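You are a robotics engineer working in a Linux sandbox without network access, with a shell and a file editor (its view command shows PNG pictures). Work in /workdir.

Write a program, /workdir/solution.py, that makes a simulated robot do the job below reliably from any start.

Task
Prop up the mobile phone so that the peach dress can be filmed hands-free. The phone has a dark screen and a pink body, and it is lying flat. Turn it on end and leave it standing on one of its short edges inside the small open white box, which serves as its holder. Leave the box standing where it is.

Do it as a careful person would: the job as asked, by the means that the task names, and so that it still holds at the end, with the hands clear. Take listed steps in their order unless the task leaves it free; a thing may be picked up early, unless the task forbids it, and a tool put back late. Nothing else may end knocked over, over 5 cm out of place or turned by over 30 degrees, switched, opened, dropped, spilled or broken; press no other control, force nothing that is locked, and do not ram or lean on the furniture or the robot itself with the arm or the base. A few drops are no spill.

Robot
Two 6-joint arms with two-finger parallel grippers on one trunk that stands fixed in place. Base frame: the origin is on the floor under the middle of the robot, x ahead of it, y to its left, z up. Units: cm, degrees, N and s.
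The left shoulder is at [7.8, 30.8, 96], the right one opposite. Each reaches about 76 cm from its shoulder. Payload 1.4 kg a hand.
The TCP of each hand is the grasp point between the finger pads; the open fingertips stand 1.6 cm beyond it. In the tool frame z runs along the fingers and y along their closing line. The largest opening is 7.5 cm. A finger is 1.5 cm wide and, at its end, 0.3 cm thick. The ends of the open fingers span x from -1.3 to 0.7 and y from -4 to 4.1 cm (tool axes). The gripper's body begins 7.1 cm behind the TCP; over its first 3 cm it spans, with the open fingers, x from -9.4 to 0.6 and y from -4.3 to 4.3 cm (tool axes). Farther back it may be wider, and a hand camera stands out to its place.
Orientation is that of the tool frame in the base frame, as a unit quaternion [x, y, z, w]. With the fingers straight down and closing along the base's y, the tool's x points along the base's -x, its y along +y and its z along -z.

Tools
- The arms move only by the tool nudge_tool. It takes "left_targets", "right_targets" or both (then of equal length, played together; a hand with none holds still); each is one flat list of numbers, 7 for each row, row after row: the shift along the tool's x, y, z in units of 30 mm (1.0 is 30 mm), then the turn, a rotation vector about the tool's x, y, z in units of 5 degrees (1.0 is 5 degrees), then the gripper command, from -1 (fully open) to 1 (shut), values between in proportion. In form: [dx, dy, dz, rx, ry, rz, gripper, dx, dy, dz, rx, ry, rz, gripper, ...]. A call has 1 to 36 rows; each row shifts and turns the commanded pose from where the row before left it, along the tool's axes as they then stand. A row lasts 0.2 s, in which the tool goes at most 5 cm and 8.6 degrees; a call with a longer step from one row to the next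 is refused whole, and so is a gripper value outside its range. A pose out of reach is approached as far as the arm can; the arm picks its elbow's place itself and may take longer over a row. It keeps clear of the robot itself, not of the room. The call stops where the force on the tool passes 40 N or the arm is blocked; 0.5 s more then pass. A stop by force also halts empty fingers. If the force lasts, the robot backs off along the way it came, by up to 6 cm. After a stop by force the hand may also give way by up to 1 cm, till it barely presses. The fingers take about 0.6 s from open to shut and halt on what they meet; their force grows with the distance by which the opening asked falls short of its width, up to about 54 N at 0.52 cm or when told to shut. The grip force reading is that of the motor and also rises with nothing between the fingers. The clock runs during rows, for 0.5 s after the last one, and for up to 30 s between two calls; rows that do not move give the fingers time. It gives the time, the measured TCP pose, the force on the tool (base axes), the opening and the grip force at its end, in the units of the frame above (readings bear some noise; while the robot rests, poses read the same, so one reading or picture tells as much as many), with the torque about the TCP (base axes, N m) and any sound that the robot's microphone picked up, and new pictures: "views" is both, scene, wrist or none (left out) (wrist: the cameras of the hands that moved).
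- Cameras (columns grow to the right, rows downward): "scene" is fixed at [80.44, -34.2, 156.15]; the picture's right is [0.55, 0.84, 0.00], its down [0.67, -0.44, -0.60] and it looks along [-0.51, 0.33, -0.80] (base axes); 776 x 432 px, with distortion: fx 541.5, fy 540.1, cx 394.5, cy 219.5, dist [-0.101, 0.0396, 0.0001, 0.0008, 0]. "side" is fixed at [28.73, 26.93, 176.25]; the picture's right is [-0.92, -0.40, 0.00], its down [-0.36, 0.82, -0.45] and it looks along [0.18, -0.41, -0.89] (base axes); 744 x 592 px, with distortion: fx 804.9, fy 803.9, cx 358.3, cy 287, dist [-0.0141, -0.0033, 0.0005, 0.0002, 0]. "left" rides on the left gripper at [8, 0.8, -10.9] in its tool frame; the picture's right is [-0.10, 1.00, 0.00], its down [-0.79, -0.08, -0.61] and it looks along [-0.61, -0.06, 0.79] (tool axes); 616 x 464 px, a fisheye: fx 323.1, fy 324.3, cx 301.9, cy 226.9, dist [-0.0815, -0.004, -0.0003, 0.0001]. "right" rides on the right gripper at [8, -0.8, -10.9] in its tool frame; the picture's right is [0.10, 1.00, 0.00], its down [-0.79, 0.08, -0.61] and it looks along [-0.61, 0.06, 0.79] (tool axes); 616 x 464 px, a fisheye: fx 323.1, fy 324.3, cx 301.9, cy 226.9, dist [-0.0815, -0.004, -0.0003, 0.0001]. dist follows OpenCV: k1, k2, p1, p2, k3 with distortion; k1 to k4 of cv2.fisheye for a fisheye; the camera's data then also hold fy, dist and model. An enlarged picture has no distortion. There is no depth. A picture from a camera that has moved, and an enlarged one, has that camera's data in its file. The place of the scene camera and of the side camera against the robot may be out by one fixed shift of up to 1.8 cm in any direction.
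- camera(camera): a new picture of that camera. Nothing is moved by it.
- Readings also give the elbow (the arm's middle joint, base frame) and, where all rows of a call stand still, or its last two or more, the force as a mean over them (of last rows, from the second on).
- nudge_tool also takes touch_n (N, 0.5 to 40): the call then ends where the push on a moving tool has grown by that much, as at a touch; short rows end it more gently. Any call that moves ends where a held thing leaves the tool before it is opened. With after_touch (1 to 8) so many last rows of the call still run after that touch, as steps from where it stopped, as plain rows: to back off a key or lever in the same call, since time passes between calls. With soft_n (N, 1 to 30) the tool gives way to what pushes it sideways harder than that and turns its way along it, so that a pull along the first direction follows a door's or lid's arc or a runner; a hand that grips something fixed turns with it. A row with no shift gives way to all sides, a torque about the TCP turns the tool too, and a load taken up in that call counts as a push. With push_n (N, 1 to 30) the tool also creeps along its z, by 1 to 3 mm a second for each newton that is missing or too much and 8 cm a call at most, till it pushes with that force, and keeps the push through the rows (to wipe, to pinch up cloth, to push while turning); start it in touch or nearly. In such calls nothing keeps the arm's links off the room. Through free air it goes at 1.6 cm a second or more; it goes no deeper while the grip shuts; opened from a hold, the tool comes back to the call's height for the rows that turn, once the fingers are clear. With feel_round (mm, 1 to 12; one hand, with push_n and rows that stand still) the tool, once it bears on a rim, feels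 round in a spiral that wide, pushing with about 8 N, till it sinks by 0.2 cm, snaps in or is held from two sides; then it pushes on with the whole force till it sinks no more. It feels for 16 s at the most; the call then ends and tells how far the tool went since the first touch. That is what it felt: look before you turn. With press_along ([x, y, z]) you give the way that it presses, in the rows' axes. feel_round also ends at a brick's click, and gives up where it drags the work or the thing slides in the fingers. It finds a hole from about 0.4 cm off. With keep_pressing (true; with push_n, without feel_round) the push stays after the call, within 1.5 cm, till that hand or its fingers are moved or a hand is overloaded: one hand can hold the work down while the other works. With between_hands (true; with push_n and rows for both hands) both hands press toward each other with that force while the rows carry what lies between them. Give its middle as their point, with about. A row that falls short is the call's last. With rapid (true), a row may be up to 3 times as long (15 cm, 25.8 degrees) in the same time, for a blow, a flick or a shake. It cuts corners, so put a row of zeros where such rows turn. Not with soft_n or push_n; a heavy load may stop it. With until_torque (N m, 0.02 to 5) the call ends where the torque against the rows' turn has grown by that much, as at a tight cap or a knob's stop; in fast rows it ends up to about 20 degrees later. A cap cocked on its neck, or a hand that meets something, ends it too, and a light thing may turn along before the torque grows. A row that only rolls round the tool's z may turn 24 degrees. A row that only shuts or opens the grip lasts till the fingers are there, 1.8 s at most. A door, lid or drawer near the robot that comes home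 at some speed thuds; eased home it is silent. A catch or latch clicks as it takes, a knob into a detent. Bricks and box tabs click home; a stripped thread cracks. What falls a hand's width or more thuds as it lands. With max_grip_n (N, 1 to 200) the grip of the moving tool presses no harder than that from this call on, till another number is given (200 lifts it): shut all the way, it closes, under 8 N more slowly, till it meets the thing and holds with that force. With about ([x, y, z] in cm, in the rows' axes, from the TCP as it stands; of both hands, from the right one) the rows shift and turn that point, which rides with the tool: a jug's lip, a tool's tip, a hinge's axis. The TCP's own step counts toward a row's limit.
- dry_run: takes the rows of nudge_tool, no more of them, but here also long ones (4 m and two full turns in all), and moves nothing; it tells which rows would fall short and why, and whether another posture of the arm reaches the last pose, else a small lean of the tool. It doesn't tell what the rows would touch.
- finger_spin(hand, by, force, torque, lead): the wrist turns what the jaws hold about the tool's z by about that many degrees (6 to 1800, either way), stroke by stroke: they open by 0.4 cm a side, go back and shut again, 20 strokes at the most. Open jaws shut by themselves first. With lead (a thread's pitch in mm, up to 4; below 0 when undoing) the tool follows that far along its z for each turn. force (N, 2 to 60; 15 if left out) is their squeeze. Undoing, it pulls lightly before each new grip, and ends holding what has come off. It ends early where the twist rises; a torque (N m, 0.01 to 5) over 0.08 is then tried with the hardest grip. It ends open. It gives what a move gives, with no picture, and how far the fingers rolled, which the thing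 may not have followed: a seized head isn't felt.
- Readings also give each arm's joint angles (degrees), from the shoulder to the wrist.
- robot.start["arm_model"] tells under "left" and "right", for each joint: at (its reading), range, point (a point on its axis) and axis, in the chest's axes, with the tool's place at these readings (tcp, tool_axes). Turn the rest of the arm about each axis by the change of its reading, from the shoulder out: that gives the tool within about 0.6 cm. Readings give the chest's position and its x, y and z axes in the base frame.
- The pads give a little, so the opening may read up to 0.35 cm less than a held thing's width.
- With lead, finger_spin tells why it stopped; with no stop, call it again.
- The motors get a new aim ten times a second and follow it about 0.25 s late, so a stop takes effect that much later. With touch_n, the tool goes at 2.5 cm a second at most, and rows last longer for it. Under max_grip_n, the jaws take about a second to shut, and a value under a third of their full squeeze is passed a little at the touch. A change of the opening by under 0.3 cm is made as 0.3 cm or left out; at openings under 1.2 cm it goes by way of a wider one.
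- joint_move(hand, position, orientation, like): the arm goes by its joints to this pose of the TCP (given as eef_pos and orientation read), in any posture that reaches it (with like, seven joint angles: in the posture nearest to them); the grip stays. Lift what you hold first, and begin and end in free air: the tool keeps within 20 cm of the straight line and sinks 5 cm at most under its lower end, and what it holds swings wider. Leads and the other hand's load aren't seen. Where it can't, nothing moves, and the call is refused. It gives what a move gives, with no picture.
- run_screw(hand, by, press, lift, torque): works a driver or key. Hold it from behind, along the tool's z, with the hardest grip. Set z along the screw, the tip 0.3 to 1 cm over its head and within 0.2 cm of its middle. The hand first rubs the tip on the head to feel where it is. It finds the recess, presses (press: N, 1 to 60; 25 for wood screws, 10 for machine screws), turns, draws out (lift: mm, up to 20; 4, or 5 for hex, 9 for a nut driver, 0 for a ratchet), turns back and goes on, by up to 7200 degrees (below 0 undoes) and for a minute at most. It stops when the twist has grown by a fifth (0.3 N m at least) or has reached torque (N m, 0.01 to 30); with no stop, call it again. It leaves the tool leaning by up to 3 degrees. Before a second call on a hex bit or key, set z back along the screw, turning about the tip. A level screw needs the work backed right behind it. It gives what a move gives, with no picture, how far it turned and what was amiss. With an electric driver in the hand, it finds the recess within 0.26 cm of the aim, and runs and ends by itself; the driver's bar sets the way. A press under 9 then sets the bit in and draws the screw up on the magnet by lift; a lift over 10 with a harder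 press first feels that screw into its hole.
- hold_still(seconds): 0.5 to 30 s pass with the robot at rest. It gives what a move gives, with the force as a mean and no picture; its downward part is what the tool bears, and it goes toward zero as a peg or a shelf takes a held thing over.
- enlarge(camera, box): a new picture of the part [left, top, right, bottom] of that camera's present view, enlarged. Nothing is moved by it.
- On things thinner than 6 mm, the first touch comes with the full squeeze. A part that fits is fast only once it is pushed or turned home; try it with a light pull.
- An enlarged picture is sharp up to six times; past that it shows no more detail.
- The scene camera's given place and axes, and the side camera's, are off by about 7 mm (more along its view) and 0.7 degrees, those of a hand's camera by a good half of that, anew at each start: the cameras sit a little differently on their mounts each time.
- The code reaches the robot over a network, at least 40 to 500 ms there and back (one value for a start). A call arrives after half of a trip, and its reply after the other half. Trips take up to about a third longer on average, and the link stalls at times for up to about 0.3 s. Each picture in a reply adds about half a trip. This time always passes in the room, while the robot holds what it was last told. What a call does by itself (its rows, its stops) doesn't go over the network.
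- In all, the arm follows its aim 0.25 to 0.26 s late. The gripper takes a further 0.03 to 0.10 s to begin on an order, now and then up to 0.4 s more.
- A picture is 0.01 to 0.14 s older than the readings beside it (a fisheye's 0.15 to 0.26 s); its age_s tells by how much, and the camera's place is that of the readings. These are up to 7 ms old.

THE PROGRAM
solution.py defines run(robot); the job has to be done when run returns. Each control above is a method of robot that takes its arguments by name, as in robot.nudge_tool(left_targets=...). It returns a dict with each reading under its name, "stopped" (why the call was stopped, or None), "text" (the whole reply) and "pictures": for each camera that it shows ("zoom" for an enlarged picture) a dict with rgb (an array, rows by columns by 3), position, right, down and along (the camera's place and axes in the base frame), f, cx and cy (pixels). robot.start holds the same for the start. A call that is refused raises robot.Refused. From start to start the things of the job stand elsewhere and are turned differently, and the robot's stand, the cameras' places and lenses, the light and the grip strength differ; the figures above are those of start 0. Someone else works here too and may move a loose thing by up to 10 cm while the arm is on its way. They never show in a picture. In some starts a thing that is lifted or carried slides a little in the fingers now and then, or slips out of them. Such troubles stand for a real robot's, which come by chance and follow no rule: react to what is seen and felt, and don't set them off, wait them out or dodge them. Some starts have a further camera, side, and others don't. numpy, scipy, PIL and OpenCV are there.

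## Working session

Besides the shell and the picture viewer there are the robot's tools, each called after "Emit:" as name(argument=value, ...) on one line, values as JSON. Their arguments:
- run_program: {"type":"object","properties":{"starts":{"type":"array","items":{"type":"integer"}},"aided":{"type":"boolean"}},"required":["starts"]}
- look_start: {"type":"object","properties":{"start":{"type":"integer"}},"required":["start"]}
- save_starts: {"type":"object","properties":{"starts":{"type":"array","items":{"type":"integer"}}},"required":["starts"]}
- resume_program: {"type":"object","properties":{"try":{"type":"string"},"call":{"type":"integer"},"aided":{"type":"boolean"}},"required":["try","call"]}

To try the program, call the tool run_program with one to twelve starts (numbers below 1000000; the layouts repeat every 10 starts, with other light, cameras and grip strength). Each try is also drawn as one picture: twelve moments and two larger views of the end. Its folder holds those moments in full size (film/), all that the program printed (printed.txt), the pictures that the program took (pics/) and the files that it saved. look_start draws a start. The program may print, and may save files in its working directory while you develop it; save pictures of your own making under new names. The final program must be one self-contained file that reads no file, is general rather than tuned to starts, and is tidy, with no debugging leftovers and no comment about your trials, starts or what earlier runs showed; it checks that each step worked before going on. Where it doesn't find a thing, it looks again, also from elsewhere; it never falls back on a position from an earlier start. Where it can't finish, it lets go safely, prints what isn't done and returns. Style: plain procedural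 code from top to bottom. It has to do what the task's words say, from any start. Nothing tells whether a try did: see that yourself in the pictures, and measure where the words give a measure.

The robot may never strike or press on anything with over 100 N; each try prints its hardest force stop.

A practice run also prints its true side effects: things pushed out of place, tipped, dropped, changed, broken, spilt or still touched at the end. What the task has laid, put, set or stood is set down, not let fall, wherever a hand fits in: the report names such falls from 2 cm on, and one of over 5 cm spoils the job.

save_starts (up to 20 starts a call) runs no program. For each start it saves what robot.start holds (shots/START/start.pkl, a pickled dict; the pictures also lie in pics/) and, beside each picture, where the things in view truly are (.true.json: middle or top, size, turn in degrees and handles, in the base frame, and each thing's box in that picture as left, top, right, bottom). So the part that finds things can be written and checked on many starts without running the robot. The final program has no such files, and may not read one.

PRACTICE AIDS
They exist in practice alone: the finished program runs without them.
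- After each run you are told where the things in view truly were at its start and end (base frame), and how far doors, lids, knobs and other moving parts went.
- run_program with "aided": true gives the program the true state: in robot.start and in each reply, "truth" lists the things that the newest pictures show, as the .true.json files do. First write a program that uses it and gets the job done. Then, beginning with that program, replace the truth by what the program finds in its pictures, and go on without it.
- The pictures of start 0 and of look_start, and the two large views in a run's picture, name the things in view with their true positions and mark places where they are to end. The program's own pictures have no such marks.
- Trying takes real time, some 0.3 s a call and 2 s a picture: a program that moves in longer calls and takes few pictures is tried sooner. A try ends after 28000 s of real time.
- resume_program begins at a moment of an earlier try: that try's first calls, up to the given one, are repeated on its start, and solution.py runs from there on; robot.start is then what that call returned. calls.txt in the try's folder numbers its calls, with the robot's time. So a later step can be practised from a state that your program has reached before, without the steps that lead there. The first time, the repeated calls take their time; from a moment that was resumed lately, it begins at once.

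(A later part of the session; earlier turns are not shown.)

View /workdir/runs/002_start0/film.png

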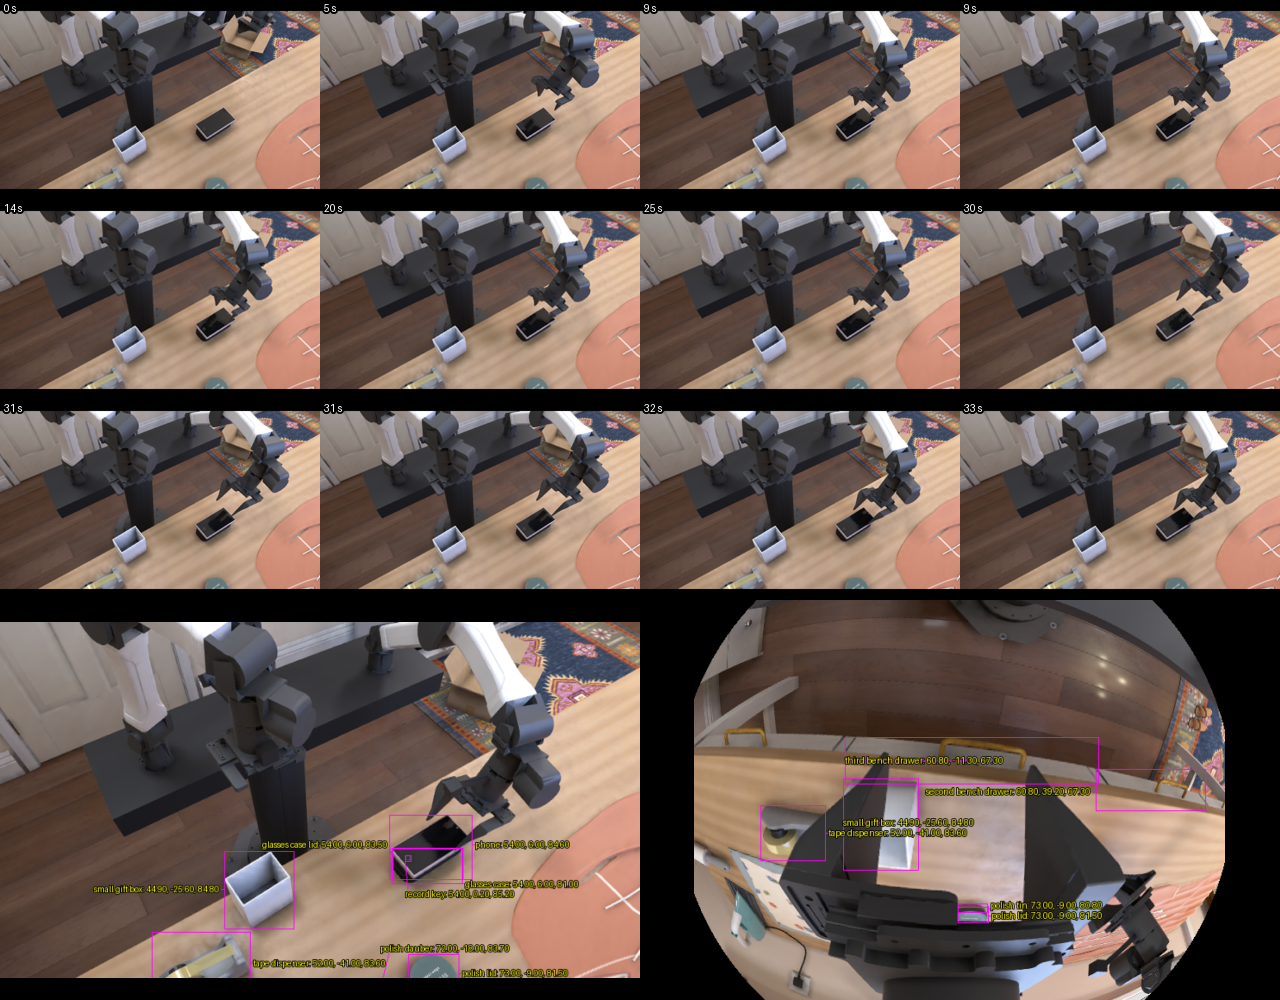

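```bash
cd /workdir; cat > dev/mont.py <<'E'
import sys
from PIL import Image
out=sys.argv[1];cols=int(sys.argv[2]);w=int(sys.argv[3]);fs=sys.argv[4:]
ims=[Image.open(f).convert('RGB') for f in fs]
ims=[i.resize((w,int(i.height*w/i.width)),Image.LANCZOS) for i in ims]
rows=[ims[i:i+cols] for i in range(0,len(ims),cols)]
W=Image.new('RGB',(w*cols,sum(max(i.height for i in r) for r in rows)));y=0
for r in rows:
    for k,i in enumerate(r): W.paste(i,(k*w,y))
    y+=max(i.height for i in r)
W.save(out)
E
P=runs/002_start0/pics; python3 dev/mont.py v.png 3 560 $P/002_left.png $P/006_left.png $P/007_zoom.png $P/035_left.png $P/036_left.png $P/037_zoom.png
```

```text
(no output)
```

View /workdir/v.png

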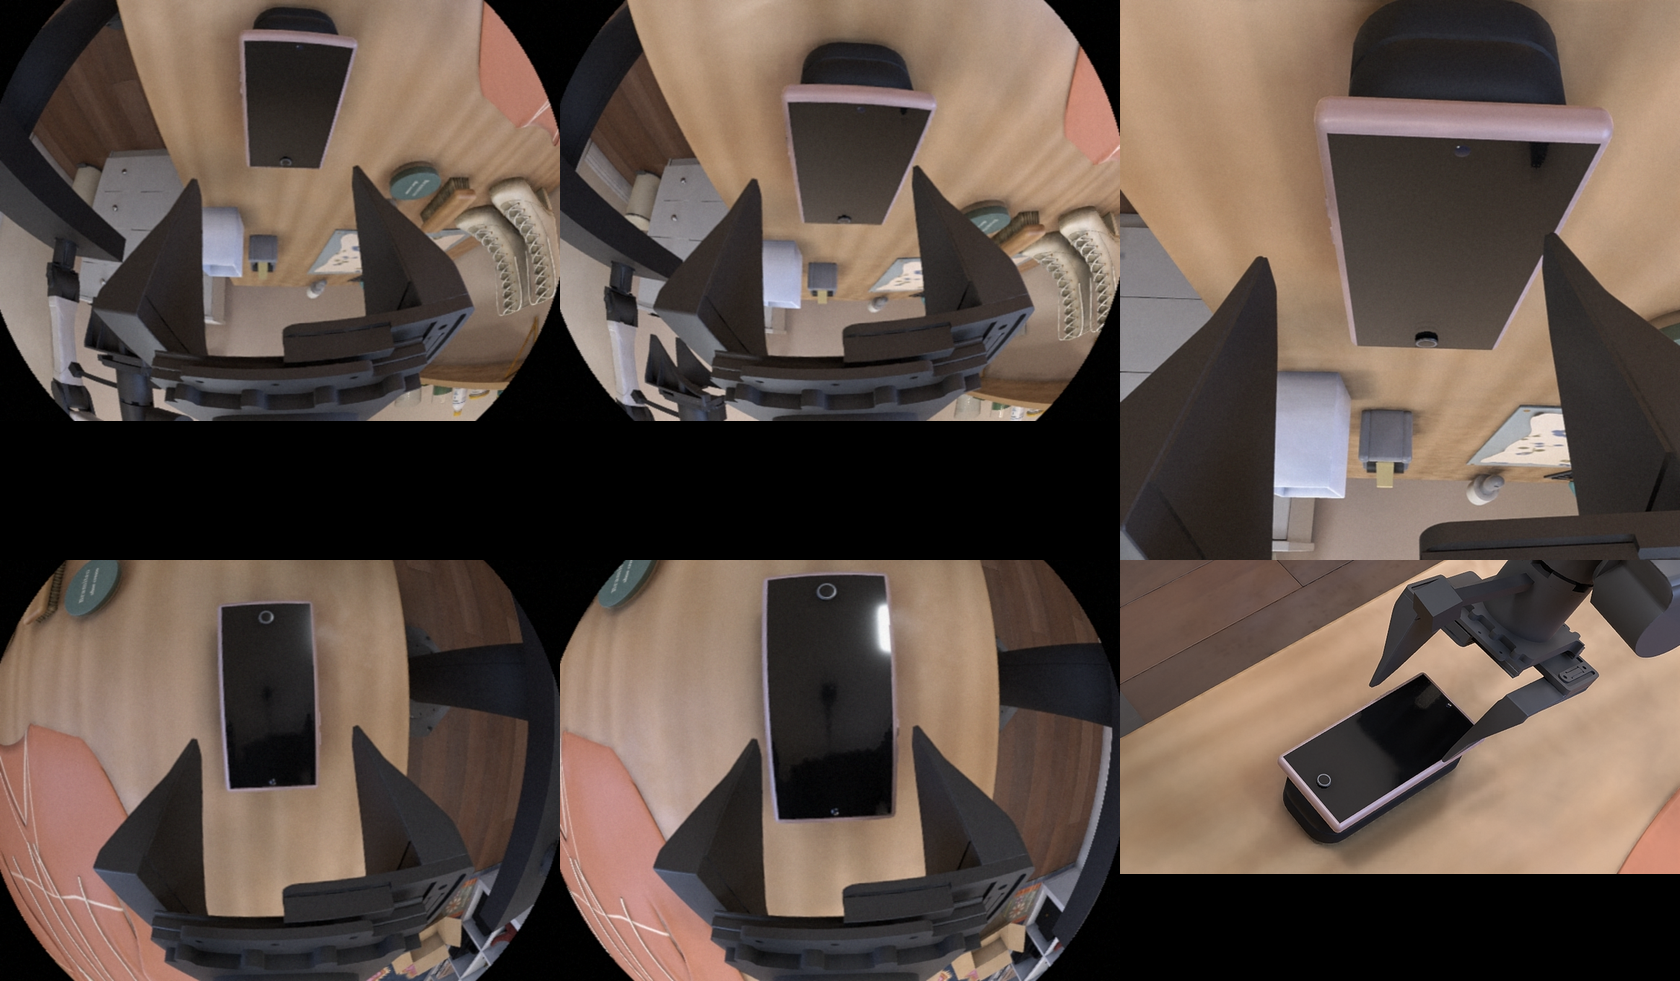

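```bash
cd /workdir/dev; cat > cik.py <<'E'
import numpy as np
LO=np.array([-148,-88,2,-88,2,-118.]);HI=np.array([173,118,175,88,178,118.])
def ik(hand,p,R):
    """p (...,3), R (...,3,3) -> q (...,6), slack"""
    s=1 if hand=='left' else -1
    W=p-16.69*R[...,2]-4.43*R[...,0]-np.array([6,30*s,96.])
    az=np.arctan2(W[...,1],W[...,0]);r=np.hypot(W[...,0],W[...,1])-2.0
    c,n=np.cos(az),np.sin(az)
    rad=np.stack([c,n,0*c],-1);lat=np.stack([-n,c,0*c],-1)
    z=R[...,2]
    zr,zl,zz=(z*rad).sum(-1),(z*lat).sum(-1),z[...,2]
    phi=np.arctan2(zr,zz)%(2*np.pi)
    q5=np.arcsin(np.clip(zl,-1,1))
    a5=-np.cos(phi)[...,None]*rad+np.sin(phi)[...,None]*np.array([0,0,1.])
    q6=np.arctan2((R[...,1]*a5).sum(-1),-(R[...,0]*a5).sum(-1))
    u,v=r-7.37*np.sin(phi),W[...,2]-7.37*np.cos(phi)
    d=np.hypot(u,v);A,B=26.4,25.22
    bend=np.arccos(np.clip((d*d-A*A-B*B)/(2*A*B),-1,1))
    q2=np.arctan2(u,v)-np.arctan2(B*np.sin(bend),A+B*np.cos(bend))
    q3=bend+np.radians(13.75)
    q=np.degrees(np.stack([-s*az,q2,q3,phi-q2-q3,np.pi/2+q5,q6],-1))
    slack=np.minimum(np.minimum(q-LO,HI-q).min(-1),(A+B-d)*5)
    return q,slack
if __name__=='__main__':
    from kin import *
    st=pickle.load(open('../shots/0/start.pkl','rb'))
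    for h in('left','right'):
        a=Arm(st,h)
        for q in ([20,50,60,30,60,70],[-20,30,90,-30,130,-100]):
            p,R=a.fk(np.array(q,float));print(h,q,ik(h,p,R))
E
python3 cik.py
```

```text
left [20, 50, 60, 30, 60, 70] (array([ 19.94418948,  50.03529633,  59.89391524,  30.09869018,
        59.96197864, -69.94887779]), np.float64(20.63328253706736))
left [-20, 30, 90, -30, 130, -100] (array([-19.92181046,  30.02352518,  89.94073707, -29.96207128,
       130.07716233,  99.99734229]), np.float64(18.00265770842131))
right [20, 50, 60, 30, 60, 70] (array([ 19.94156892,  50.03925131,  59.88229972,  30.09659213,
       120.03343061,  69.95427955]), np.float64(20.623036981225553))
right [-20, 30, 90, -30, 130, -100] (array([-19.92469876,  30.06002081,  89.91477703, -29.98505625,
        49.92327732, -99.99985254]), np.float64(18.000147459028497))
```

```bash
cd /workdir/dev; sed -i 's|np.pi/2+q5,q6\]|np.pi/2+s*q5,-s*q6]|' cik.py; python3 cik.py | head -3; cat > reach2.py <<'E'
from cik import *
import itertools
Z=np.array([0,0,1.])
def wtool(up,n,th,flip):
    t=np.radians(th); z=-n*np.cos(t)-up*np.sin(t); x=(up*np.cos(t)-n*np.sin(t))*flip
    return np.stack([x,np.cross(z,x),z],-1)
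def ttool(up,n,al,flip):
    w=np.cross(up,n);t=np.radians(al); z=-up*np.cos(t)+w*np.sin(t); y=n*flip
    return np.stack([np.cross(y,z),y,z],-1)
def sym(v): return '.' if v<0 else str(min(9,int(v//3)))
yaws=np.arange(0,180,10)
print('yaw',yaws)
for x in (41,47,53,59):
  for y in (-36,-30,-22,-14,-6,2):
    line=f'{x} {y:4} '
    for h,mode in (('left','w'),('right','w'),('right','t'),('left','t')):
      line+=f' {h[0]}{mode} '
      for yaw in yaws:
        best=-99
        for sg in (0,180):
          for d in (-10,0,10):
            a=np.radians(yaw+sg+d);n=np.array([np.cos(a),np.sin(a),0])
            P=np.array([[x,y,92.1],[x,y,103.]])
            if mode=='w':
              for th in (15,25,35):
                for f in (1,-1):
                  best=max(best,ik(h,P,np.stack([wtool(Z,n,th,f)]*2))[1].min())
            else:
              for al in (-70,-50,-25,0,25,50,70):
                for f in (1,-1):
                  best=max(best,ik(h,P+[0,0,.5],np.stack([ttool(Z,n,al,f)]*2))[1].min())
        line+=sym(best)
    print(line)
E
time python3 reach2.py
```

```text
left [20, 50, 60, 30, 60, 70] (array([19.94418948, 50.03529633, 59.89391524, 30.09869018, 59.96197864,
       69.94887779]), np.float64(20.63328253706736))
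left [-20, 30, 90, -30, 130, -100] (array([-19.92181046,  30.02352518,  89.94073707, -29.96207128,
yaw [  0  10  20  30  40  50  60  70  80  90 100 110 120 130 140 150 160 170]
41  -36  lw .................. rw 99999984.489999999 rt 379999999999999740 lt ..................
41  -30  lw ........024444430. rw 999999984.48999999 rt 037999999999999973 lt .111110...........
41  -22  lw 4.....059999999999 rw 999999999602899999 rt 502799999999999998 lt 9999999851......26
41  -14  lw 984..1699999999999 rw 999999999971279999 rt 961169999999999999 lt 999999999981...399
41   -6  lw 9995..599999999999 rw 999999999997118999 rt 996017999999999999 lt 9999999999985..689
41    2  lw 99996.389999999999 rw 9999999999997.2899 rt 9976.1699999999999 lt 99999999999976.369
47  -36  lw .................. rw 99999996.389999999 rt 36999999999999986. lt ..................
47  -30  lw .................. rw 999999995.59999999 rt .47999999999999974 lt ..................
47  -22  lw 1.......2689999975 rw 9999999996.4899999 rt 5.3799999999999998 lt 356666642.........
47  -14  lw 982....59999999999 rw 99999999996.389999 rt 76.369999999999999 lt 99999999995.....16
47   -6  lw 9985..369999999999 rw 999999999985.48999 rt 975.47999999999999 lt 9999999999994..159
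47    2  lw 99996..69999999999 rw 9999999999951.4799 rt 9960.5799999999999 lt 99999999999986..68
53  -36  lw .................. rw 99999997.189999999 rt 16999999999999976. lt ..................
53  -30  lw .................. rw 999999984.48999999 rt .57999999999999975 lt ..................
53  -22  lw ..........13333320 rw 9999999984.5899999 rt 4.5799999999999997 lt ..00000...........
53  -14  lw 73......2699999999 rw 99999999983.599999 rt 72.679999999999999 lt 36899998740.......
53   -6  lw 9993...06999999999 rw 99999999995..47999 rt 94..58999999999999 lt 8999999999960....3
53    2  lw 999860.26999999999 rw 999999999971..1899 rt 941..1599999999999 lt 99999999999994..05
59  -36  lw .................. rw 99999974..58999999 rt .3999999999999984. lt ..................
59  -30  lw .................. rw 999999963.36999999 rt .27999999999999972 lt ..................
59  -22  lw .................. rw 9999999951.4699999 rt ..3799999999999995 lt ..................
59  -14  lw 1.........13555553 rw 9999999984..279999 rt 1..269999999999998 lt ..0222220.........
59   -6  lw 973......379999999 rw 99999999960...7999 rt 30..13999999999998 lt .36899999740......
59    2  lw 99982....599999999 rw 9999999994.....389 rt 1.....058999999996 lt 2799999999994.....
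real	0m9.166s
user	0m9.264s
sys	0m0.004s
```

```bash
cd /workdir/dev; cat > base.py <<'E'
import numpy as np, pickle, cv2
from scipy.spatial.transform import Rotation as Rot
from cik import ik
Z=np.array([0,0,1.])
def wtool(up,n,th,flip):
    t=np.radians(th); z=-n*np.cos(t)-up*np.sin(t); x=(up*np.cos(t)-n*np.sin(t))*flip
    return np.stack([x,np.cross(z,x),z],-1)
def project(cam,P):
    d=(np.asarray(P,float)-cam['position'])@np.array([cam['right'],cam['down'],cam['along']]).T
    k=cam.get('dist')
    if k is not None and cam.get('model')=='fisheye':
        r=np.hypot(d[...,0],d[...,1])+1e-9;t=np.arctan2(r,d[...,2]);t2=t*t
        s=t*(1+t2*(k[0]+t2*(k[1]+t2*(k[2]+t2*k[3]))))/r;x,y=d[...,0]*s,d[...,1]*s
    else:
        x,y=d[...,0]/d[...,2],d[...,1]/d[...,2]
        if k is not None:
            r2=x*x+y*y;s=1+r2*(k[0]+r2*(k[1]+r2*k[4]))
            x,y=x*s+2*k[2]*x*y+k[3]*(r2+2*x*x),y*s+k[2]*(r2+2*y*y)+2*k[3]*x*y
    return np.stack([cam['f']*x+cam['cx'],cam.get('fy',cam['f'])*y+cam['cy']],-1)
class B:
    def __init__(s,robot): s.robot=robot;s.r=robot.start;s.g={'left':-1,'right':-1};s.log=[]
    def pose(s,h): return np.array(s.r[h+'_eef_pos']),Rot.from_quat(s.r[h+'_orientation']).as_matrix()
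    def go(s,h,p,R,step=2.0,**k):
        cp,cR=s.pose(h);p=np.array(p,float)
        rv=Rot.from_matrix(cR.T@R).as_rotvec()
        n=int(max(1,np.ceil(np.linalg.norm(p-cp)/step),np.ceil(np.degrees(np.linalg.norm(rv))/6)))
        rows=[];Ri=cR
        for i in range(n):
            rows+=list(Ri.T@(p-cp)/n/3)+list(np.degrees(rv)/n/5)+[s.g[h]]
            Ri=Ri@Rot.from_rotvec(rv/n).as_matrix()
        s.r=s.robot.nudge_tool(**{h+'_targets':[float(x) for x in rows]},**k);return s.r
    def grip(s,h,g,**k):
        s.g[h]=g;s.r=s.robot.nudge_tool(**{h+'_targets':[0,0,0,0,0,0,g]*4},**k);return s.r
    def jm(s,h,p,R):
        s.r=s.robot.joint_move(hand=h,position=[float(x) for x in p],orientation=Rot.from_matrix(R).as_quat().tolist())
    def err(s,h,p,R):
        cp,cR=s.pose(h);return (cp-p).round(2),np.degrees(Rot.from_matrix(cR@R.T).as_rotvec()).round(1)
    def pic(s,c,tag,box=None):
        r=s.robot.camera(camera=c) if box is None else s.robot.enlarge(camera=c,box=[int(v) for v in box])
        p=r['pictures'][c if box is None else 'zoom']
        s.log.append(dict(tag=tag,cam=c,box=box,pic=p,read={k:v for k,v in s.r.items() if k not in('pictures','arm_model')},truth=r.get('truth')));return p
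    def save(s): pickle.dump(s.log,open('log.pkl','wb'))
def truth(r,name): return [t for t in r['truth'] if t['name']==name and 'centre' in t][0]
E
cat > exp1.py <<'E'
from base import *
def run(robot):
    b=B(robot);st=robot.start
    ph=np.array(truth(st,'phone')['centre']);bx=np.array(truth(st,'small gift box')['centre'])
    D=wtool(np.array([-1.,0,0]),Z,0,1)
    b.go('right',[26,-42,101],D);b.go('left',[26,40,101],D)
    for c in('scene','side'):
        if c not in st['pictures']:continue
        cam=b.pic(c,'full');H,W=cam['rgb'].shape[:2]
        for n,p in(('phone',ph),('box',bx)):
            u=project(cam,p);r=cam['f']*9/np.linalg.norm(p-cam['position'])
            b.pic(c,n,[max(0,u[0]-r),max(0,u[1]-r),min(W,u[0]+r),min(H,u[1]+r)])
    up=np.array([0,1.,0]);R=wtool(up,Z,28,-1);h='left'
    print(ik(h,ph+[0,4.4,8],R),ik(h,ph+[0,4.4,0],R))
    b.jm(h,ph+[-3,3,12],R)
    for dz in (7,3.5):
        p=ph+[0,3,dz]
        for i in range(8):
            b.go(h,p,R);print(dz,*b.err(h,p,R))
        b.pic(h,'hover')
        b.pic(h,'hoverz',[170,0,440,300])
    b.go(h,[ph[0]-3,30,90],R)
    for g in(-1,0,1):
        b.grip(h,g);print(b.r['left_opening']);b.pic(h,'fing');b.pic(h,'fingz',[190,150,430,260])
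    b.save()
E
cd ..; printf "import sys\nsys.path.insert(0,'/workdir/dev')\nfrom exp1 import run\n" > solution.py
```

```text
(no output)
```

Emit:
run_program(starts=[1,3,4,6], aided=true)

```text
start 1: the program ran to its end; ended at 43 s after 39 calls; force stops 0; side effects: none; picture: runs/003_start1/film.png
truly, at the start (base frame, cm): phone middle [49.0, 1.0, 84.6], turned -90.0 degrees; small gift box top [40.9, -21.1, 80.3], turned 166.0 degrees; small gift box middle [40.9, -21.1, 84.8], turned 166.0 degrees; glasses case lid middle [49.0, 1.0, 83.5], turned to -0.0 degrees (shut 0.0, open 105.0); record key middle [49.0, -4.8, 85.2], slid to -0.0 (shut 0.0, open 0.2); glasses case middle [49.0, 1.0, 81.0], turned -90.0 degrees; tape dispenser middle [47.0, -46.0, 83.6], turned -90.0 degrees; polish dauber middle [67.0, -23.0, 83.7], turned -90.0 degrees; third bench drawer middle [55.8, -16.3, 67.3], slid to -0.0 (shut 0.0, open 34.0); polish lid middle [68.0, -14.0, 81.5], turned -90.0 degrees; polish tin middle [68.0, -14.0, 80.8], turned -90.0 degrees
truly, at the end (base frame, cm): phone middle [48.9, 1.1, 84.6], turned -89.0 degrees; small gift box top [40.9, -21.1, 80.3], turned 166.0 degrees; second bench drawer middle [55.8, 34.2, 67.3], slid to 0.0 (shut 0.0, open 34.0); tape dispenser middle [47.0, -46.0, 83.6], turned -90.0 degrees; glasses case lid middle [49.0, 1.0, 83.5], turned to -0.0 degrees (shut 0.0, open 105.0); glasses case middle [49.0, 1.0, 81.0], turned -90.0 degrees; small gift box middle [40.9, -21.1, 84.8], turned 166.0 degrees; right yoke tassel cord middle [77.4, 41.1, 80.5]; record key middle [49.0, -4.7, 85.2], slid to -0.0 (shut 0.0, open 0.2); right neck tassel cord middle [84.6, 43.5, 80.5]
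truly, parts that move: glasses case lid turns from 0 (shut) to 105 (open) degrees: -0 at the start, -0 to -0 on the way, -0 at the end; record key slides from 0 (shut) to 2 (open) mm: -0 at the start, -0 to -0 on the way, -0 at the end; third bench drawer slides from 0 (shut) to 340 (open) mm: -0 at the start, -0 to -0 on the way, -0 at the end; second bench drawer slides from 0 (shut) to 340 (open) mm: 0 at the start, 0 to 0 on the way, 0 at the end
(array([ 16.64184784,  39.62536255,  72.7709843 ,  58.94543249,
        63.26869062, 108.7027446 ]), np.float64(9.297255402377772)) (array([ 16.64184784,  45.00941864,  82.40282452,  43.92953618,
        63.26869062, 108.7027446 ]), np.float64(9.297255402377772))
7 [-0.14 -0.27 -0.01] [0.3 0.3 0.2]
7 [ 0.19 -0.02 -0.02] [ 0.2 -0.1  0.3]
7 [ 0.21 -0.06  0.03] [ 0.  -0.3 -0. ]
7 [-0.17  0.07 -0.42] [-0.4  0.8  0.1]
7 [-0.29 -0.02 -0.28] [-0.2  0.8 -0.3]
7 [ 0.25  0.01 -0.02] [ 0.  -0.5  0.1]
7 [0.15 0.06 0.02] [ 0.  -0.3 -0. ]
7 [-0.21  0.11 -0.1 ] [ 0.3  0.6 -0.1]
3.5 [ 0.38 -0.13  1.4 ] [-0.5 -1.7 -0. ]
3.5 [-0.01  0.05 -0.22] [0. 0. 0.]
3.5 [-0.17  0.03 -0.32] [ 0.2  0.3 -0.1]
3.5 [-0.16  0.01 -0.23] [ 0.2  0.3 -0.1]
3.5 [ 0.23 -0.05  0.32] [-0.1 -0.3 -0.1]
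3.5 [ 0.02 -0.01 -0.09] [0. 0. 0.]
3.5 [ 0.01 -0.01 -0.09] [0. 0. 0.]
3.5 [-0.06 -0.03 -0.15] [ 0.1  0.1 -0. ]
7.5
3.81
0.0

start 3: the program ran to its end; ended at 30 s after 39 calls; force stops 0; side effects: none; picture: runs/003_start3/film.png
truly, at the start (base frame, cm): phone middle [54.0, 11.0, 84.6], turned -90.0 degrees; small gift box top [52.6, -9.2, 80.3], turned -81.0 degrees; small gift box middle [52.6, -9.2, 84.8], turned -81.0 degrees; glasses case lid middle [54.0, 11.0, 83.5], turned to -0.0 degrees (shut 0.0, open 105.0); record key middle [54.0, 5.2, 85.2], slid to -0.0 (shut 0.0, open 0.2); glasses case middle [54.0, 11.0, 81.0], turned -90.0 degrees; tape dispenser middle [52.0, -36.0, 83.6], turned -90.0 degrees; third bench drawer middle [60.8, -6.3, 67.3], slid to -0.0 (shut 0.0, open 34.0); polish dauber middle [72.0, -13.0, 83.7], turned -90.0 degrees
truly, at the end (base frame, cm): phone middle [54.0, 11.0, 84.6], turned -90.0 degrees; small gift box top [52.6, -9.2, 80.3], turned -81.0 degrees; glasses case lid middle [54.0, 11.0, 83.5], turned to -0.0 degrees (shut 0.0, open 105.0); glasses case middle [54.0, 11.0, 81.0], turned -90.0 degrees; record key middle [54.0, 5.2, 85.2], slid to -0.0 (shut 0.0, open 0.2); second bench drawer middle [60.8, 44.2, 67.3], slid to 0.0 (shut 0.0, open 34.0); tape dispenser middle [52.0, -36.0, 83.6], turned -90.0 degrees; right yoke tassel cord middle [82.4, 51.1, 80.5]; small gift box middle [52.6, -9.2, 84.8], turned -81.0 degrees; polish lid middle [73.0, -4.0, 81.5], turned -90.0 degrees; polish tin middle [73.0, -4.0, 80.8], turned -90.0 degrees; third bench drawer middle [60.8, -6.3, 67.3], slid to -0.0 (shut 0.0, open 34.0)
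truly, parts that move: glasses case lid turns from 0 (shut) to 105 (open) degrees: -0 at the start, -0 to -0 on the way, -0 at the end; record key slides from 0 (shut) to 2 (open) mm: -0 at the start, -0 to -0 on the way, -0 at the end; third bench drawer slides from 0 (shut) to 340 (open) mm: -0 at the start, -0 to -0 on the way, -0 at the end; second bench drawer slides from 0 (shut) to 340 (open) mm: 0 at the start, 0 to 0 on the way, 0 at the end
(array([ 3.4015895 , 51.40224598, 51.99934546, 74.79141299, 62.05365991,
       93.85126041]), np.float64(13.208587007484368)) (array([ 3.4015895 , 54.62965289, 64.42984892, 59.13350261, 62.05365991,
       93.85126041]), np.float64(24.148739594018437))
7 [ 0.02 -0.07 -0.01] [0.2 0.4 0.2]
7 [ 0.12 -0.03 -0.26] [0.2 0.1 0.1]
7 [-0.28 -0.14 -0.67] [-0.2  1.2  0. ]
7 [ 0.09 -0.01  0.17] [-0.2 -0.2 -0.4]
7 [ 0.01 -0.04 -0.04] [-0.3 -0.  -0.2]
7 [ 0.01 -0.04 -0.04] [-0.3 -0.  -0.2]
7 [-0.1   0.03 -0.1 ] [0.  0.2 0.1]
7 [-0.11  0.04 -0.09] [0.  0.3 0. ]
3.5 [0.21 0.03 0.85] [-0.1 -1.4  0.2]
3.5 [0.09 0.07 0.49] [-0.1 -0.7  0.2]
3.5 [-0.05  0.05 -0.18] [0.1 0.3 0.2]
3.5 [ 0.    0.   -0.04] [0.1 0.1 0.1]
3.5 [ 0.25 -0.03 -0.08] [ 0.1 -0.2 -0.3]
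3.5 [-0.28  0.01 -0.79] [ 0.2  1.1 -0.2]
3.5 [-0.18  0.   -0.38] [0.1 0.8 0.1]
3.5 [0.09 0.02 0.05] [ 0.2 -0.2 -0. ]
7.5
3.8
0.0

start 4: the program crashed; ended at 10 s after 9 calls; force stops 0; side effects: none; picture: runs/003_start4/film.png
truly, at the start (base frame, cm): phone middle [59.0, 11.0, 84.6], turned -90.0 degrees; small gift box top [52.8, -6.4, 80.3], turned 109.0 degrees; small gift box middle [52.8, -6.4, 84.8], turned 109.0 degrees; record key middle [59.0, 5.2, 85.2], slid to -0.0 (shut 0.0, open 0.2); glasses case lid middle [59.0, 11.0, 83.5], turned to -0.0 degrees (shut 0.0, open 105.0); glasses case middle [59.0, 11.0, 81.0], turned -90.0 degrees; tape dispenser middle [57.0, -36.0, 83.6], turned -90.0 degrees
truly, at the end (base frame, cm): phone middle [59.0, 11.0, 84.6], turned -90.0 degrees; small gift box top [52.8, -6.4, 80.3], turned 109.0 degrees; tape dispenser middle [57.0, -36.0, 83.6], turned -90.0 degrees
truly, parts that move: record key slides from 0 (shut) to 2 (open) mm: -0 at the start, -0 to -0 on the way, -0 at the end; glasses case lid turns from 0 (shut) to 105 (open) degrees: -0 at the start, -0 to -0 on the way, -0 at the end
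(array([ 3.08133533, 71.90203742, 13.75      , 92.71082286, 62.04403584,
       93.48887794]), np.float64(-9.468362106269517)) (array([ 3.08133533, 78.53345126, 17.52505949, 82.30434954, 62.04403584,
       93.48887794]), np.float64(0.13996969364427514))
Traceback (most recent call last):
  File "/workdir/dev/exp1.py", line 15, in run
    b.jm(h,ph+[-3,3,12],R)
    ~~~~^^^^^^^^^^^^^^^^^^
  File "/workdir/dev/base.py", line 35, in jm
    s.r=s.robot.joint_move(hand=h,position=[float(x) for x in p],orientation=Rot.from_matrix(R).as_quat().tolist())
        ~~~~~~~~~~~~~~~~~~^^^^^^^^^^^^^^^^^^^^^^^^^^^^^^^^^^^^^^^^^^^^^^^^^^^^^^^^^^^^^^^^^^^^^^^^^^^^^^^^^^^^^^^^^
Refused: it found no way there; nothing moved

start 6: the program ran to its end; ended at 35 s after 39 calls; force stops 0; side effects: none; picture: runs/003_start6/film.png
truly, at the start (base frame, cm): phone middle [54.0, 1.0, 84.6], turned -90.0 degrees; small gift box top [49.1, -30.4, 80.3], turned 26.0 degrees; small gift box middle [49.1, -30.4, 84.8], turned 26.0 degrees; record key middle [54.0, -4.8, 85.2], slid to -0.0 (shut 0.0, open 0.2); tape dispenser middle [52.0, -46.0, 83.6], turned -90.0 degrees; glasses case lid middle [54.0, 1.0, 83.5], turned to -0.0 degrees (shut 0.0, open 105.0); glasses case middle [54.0, 1.0, 81.0], turned -90.0 degrees; polish dauber middle [72.0, -23.0, 83.7], turned -90.0 degrees; third bench drawer middle [60.8, -16.3, 67.3], slid to -0.0 (shut 0.0, open 34.0); second bench drawer middle [60.8, 34.2, 67.3], slid to 0.0 (shut 0.0, open 34.0)
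truly, at the end (base frame, cm): phone middle [54.0, 1.0, 84.6], turned -90.0 degrees; small gift box top [49.1, -30.4, 80.3], turned 26.0 degrees; second bench drawer middle [60.8, 34.2, 67.3], slid to 0.0 (shut 0.0, open 34.0); glasses case lid middle [54.0, 1.0, 83.5], turned to -0.0 degrees (shut 0.0, open 105.0); small gift box middle [49.1, -30.4, 84.8], turned 26.0 degrees; glasses case middle [54.0, 1.0, 81.0], turned -90.0 degrees; tape dispenser middle [52.0, -46.0, 83.6], turned -90.0 degrees; right yoke tassel cord middle [82.4, 41.1, 80.5]; record key middle [54.0, -4.8, 85.2], slid to -0.0 (shut 0.0, open 0.2); right neck tassel cord middle [89.6, 43.5, 80.5]
truly, parts that move: record key slides from 0 (shut) to 2 (open) mm: -0 at the start, -0 to -0 on the way, -0 at the end; glasses case lid turns from 0 (shut) to 105 (open) degrees: -0 at the start, -0 to -0 on the way, -0 at the end; third bench drawer slides from 0 (shut) to 340 (open) mm: -0 at the start, -0 to -0 on the way, -0 at the end; second bench drawer slides from 0 (shut) to 340 (open) mm: 0 at the start, 0 to 0 on the way, 0 at the end
(array([ 14.99053372,  54.51659131,  46.42980749,  71.22274375,
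        63.03187276, 106.87101239]), np.float64(10.419203187216866)) (array([ 14.99053372,  57.02002147,  60.05558929,  55.09353179,
        63.03187276, 106.87101239]), np.float64(11.128987611213148))
7 [-0.06 -0.01 -0.04] [0.3 0.4 0.2]
7 [ 0.25 -0.03 -0.14] [-0.2 -0.5  0.2]
7 [-0.02  0.02 -0.12] [ 0.   0.1 -0.2]
7 [-0.01  0.01 -0.1 ] [ 0.   0.1 -0.2]
7 [ 0.09 -0.02 -0.12] [-0.1 -0.   0.2]
7 [-0.05  0.   -0.29] [0.  0.2 0.1]
7 [-0.05  0.02 -0.28] [0.  0.4 0.2]
7 [ 0.1  -0.05  0.29] [-0.1 -0.3 -0.1]
3.5 [ 0.08 -0.08  0.92] [-0.2 -0.8 -0.2]
3.5 [-0.06  0.    0.2 ] [-0.2 -0.3 -0.1]
3.5 [-0.06 -0.01 -0.23] [ 0.1  0.4 -0.1]
3.5 [ 0.04 -0.03 -0.32] [-0.2  0.2  0.1]
3.5 [-0.14  0.04 -0.45] [0.3 0.6 0.1]
3.5 [-0.03  0.01 -0.2 ] [0.2 0.4 0.2]
3.5 [ 0.07  0.02 -0.2 ] [0.1 0.1 0.1]
3.5 [ 0.03  0.01 -0.19] [ 0.1 -0.1 -0.2]
7.5
3.81
0.0
```

```bash
cd /workdir; cat > dev/dump.py <<'E'
import pickle,sys,os
from PIL import Image
for d in sys.argv[1:]:
    L=pickle.load(open(d+'/log.pkl','rb'))
    os.makedirs(d+'/x',exist_ok=True)
    for i,e in enumerate(L):
        Image.fromarray(e['pic']['rgb']).save(f"{d}/x/{i:02d}_{e['cam']}_{e['tag']}.png")
E
python3 dev/dump.py runs/003_start1 runs/003_start3 runs/003_start6; ls runs/003_start1/x; X=runs/003_start3/x; Y=runs/003_start1/x; python3 dev/mont.py v.png 3 560 $X/01* $X/02* $X/05* $Y/01* $Y/02* $Y/09* $Y/11* $Y/13* $Y/15*; python3 -c "
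from PIL import Image;import glob
for f in sorted(glob.glob('$X/*')):print(f,Image.open(f).size)"
```

```text
00_scene_full.png
01_scene_phone.png
02_scene_box.png
03_side_full.png
04_side_phone.png
05_side_box.png
06_left_hover.png
07_left_hoverz.png
08_left_hover.png
09_left_hoverz.png
10_left_fing.png
11_left_fingz.png
12_left_fing.png
13_left_fingz.png
14_left_fing.png
15_left_fingz.png
runs/003_start3/x/00_scene_full.png (776, 432)
runs/003_start3/x/01_scene_phone.png (776, 436)
runs/003_start3/x/02_scene_box.png (776, 436)
runs/003_start3/x/03_side_full.png (744, 592)
runs/003_start3/x/04_side_phone.png (744, 590)
runs/003_start3/x/05_side_box.png (744, 590)
runs/003_start3/x/06_left_hover.png (616, 464)
runs/003_start3/x/07_left_hoverz.png (616, 616)
runs/003_start3/x/08_left_hover.png (616, 464)
runs/003_start3/x/09_left_hoverz.png (616, 616)
runs/003_start3/x/10_left_fing.png (616, 464)
runs/003_start3/x/11_left_fingz.png (616, 616)
runs/003_start3/x/12_left_fing.png (616, 464)
runs/003_start3/x/13_left_fingz.png (616, 616)
runs/003_start3/x/14_left_fing.png (616, 464)
runs/003_start3/x/15_left_fingz.png (616, 616)
```

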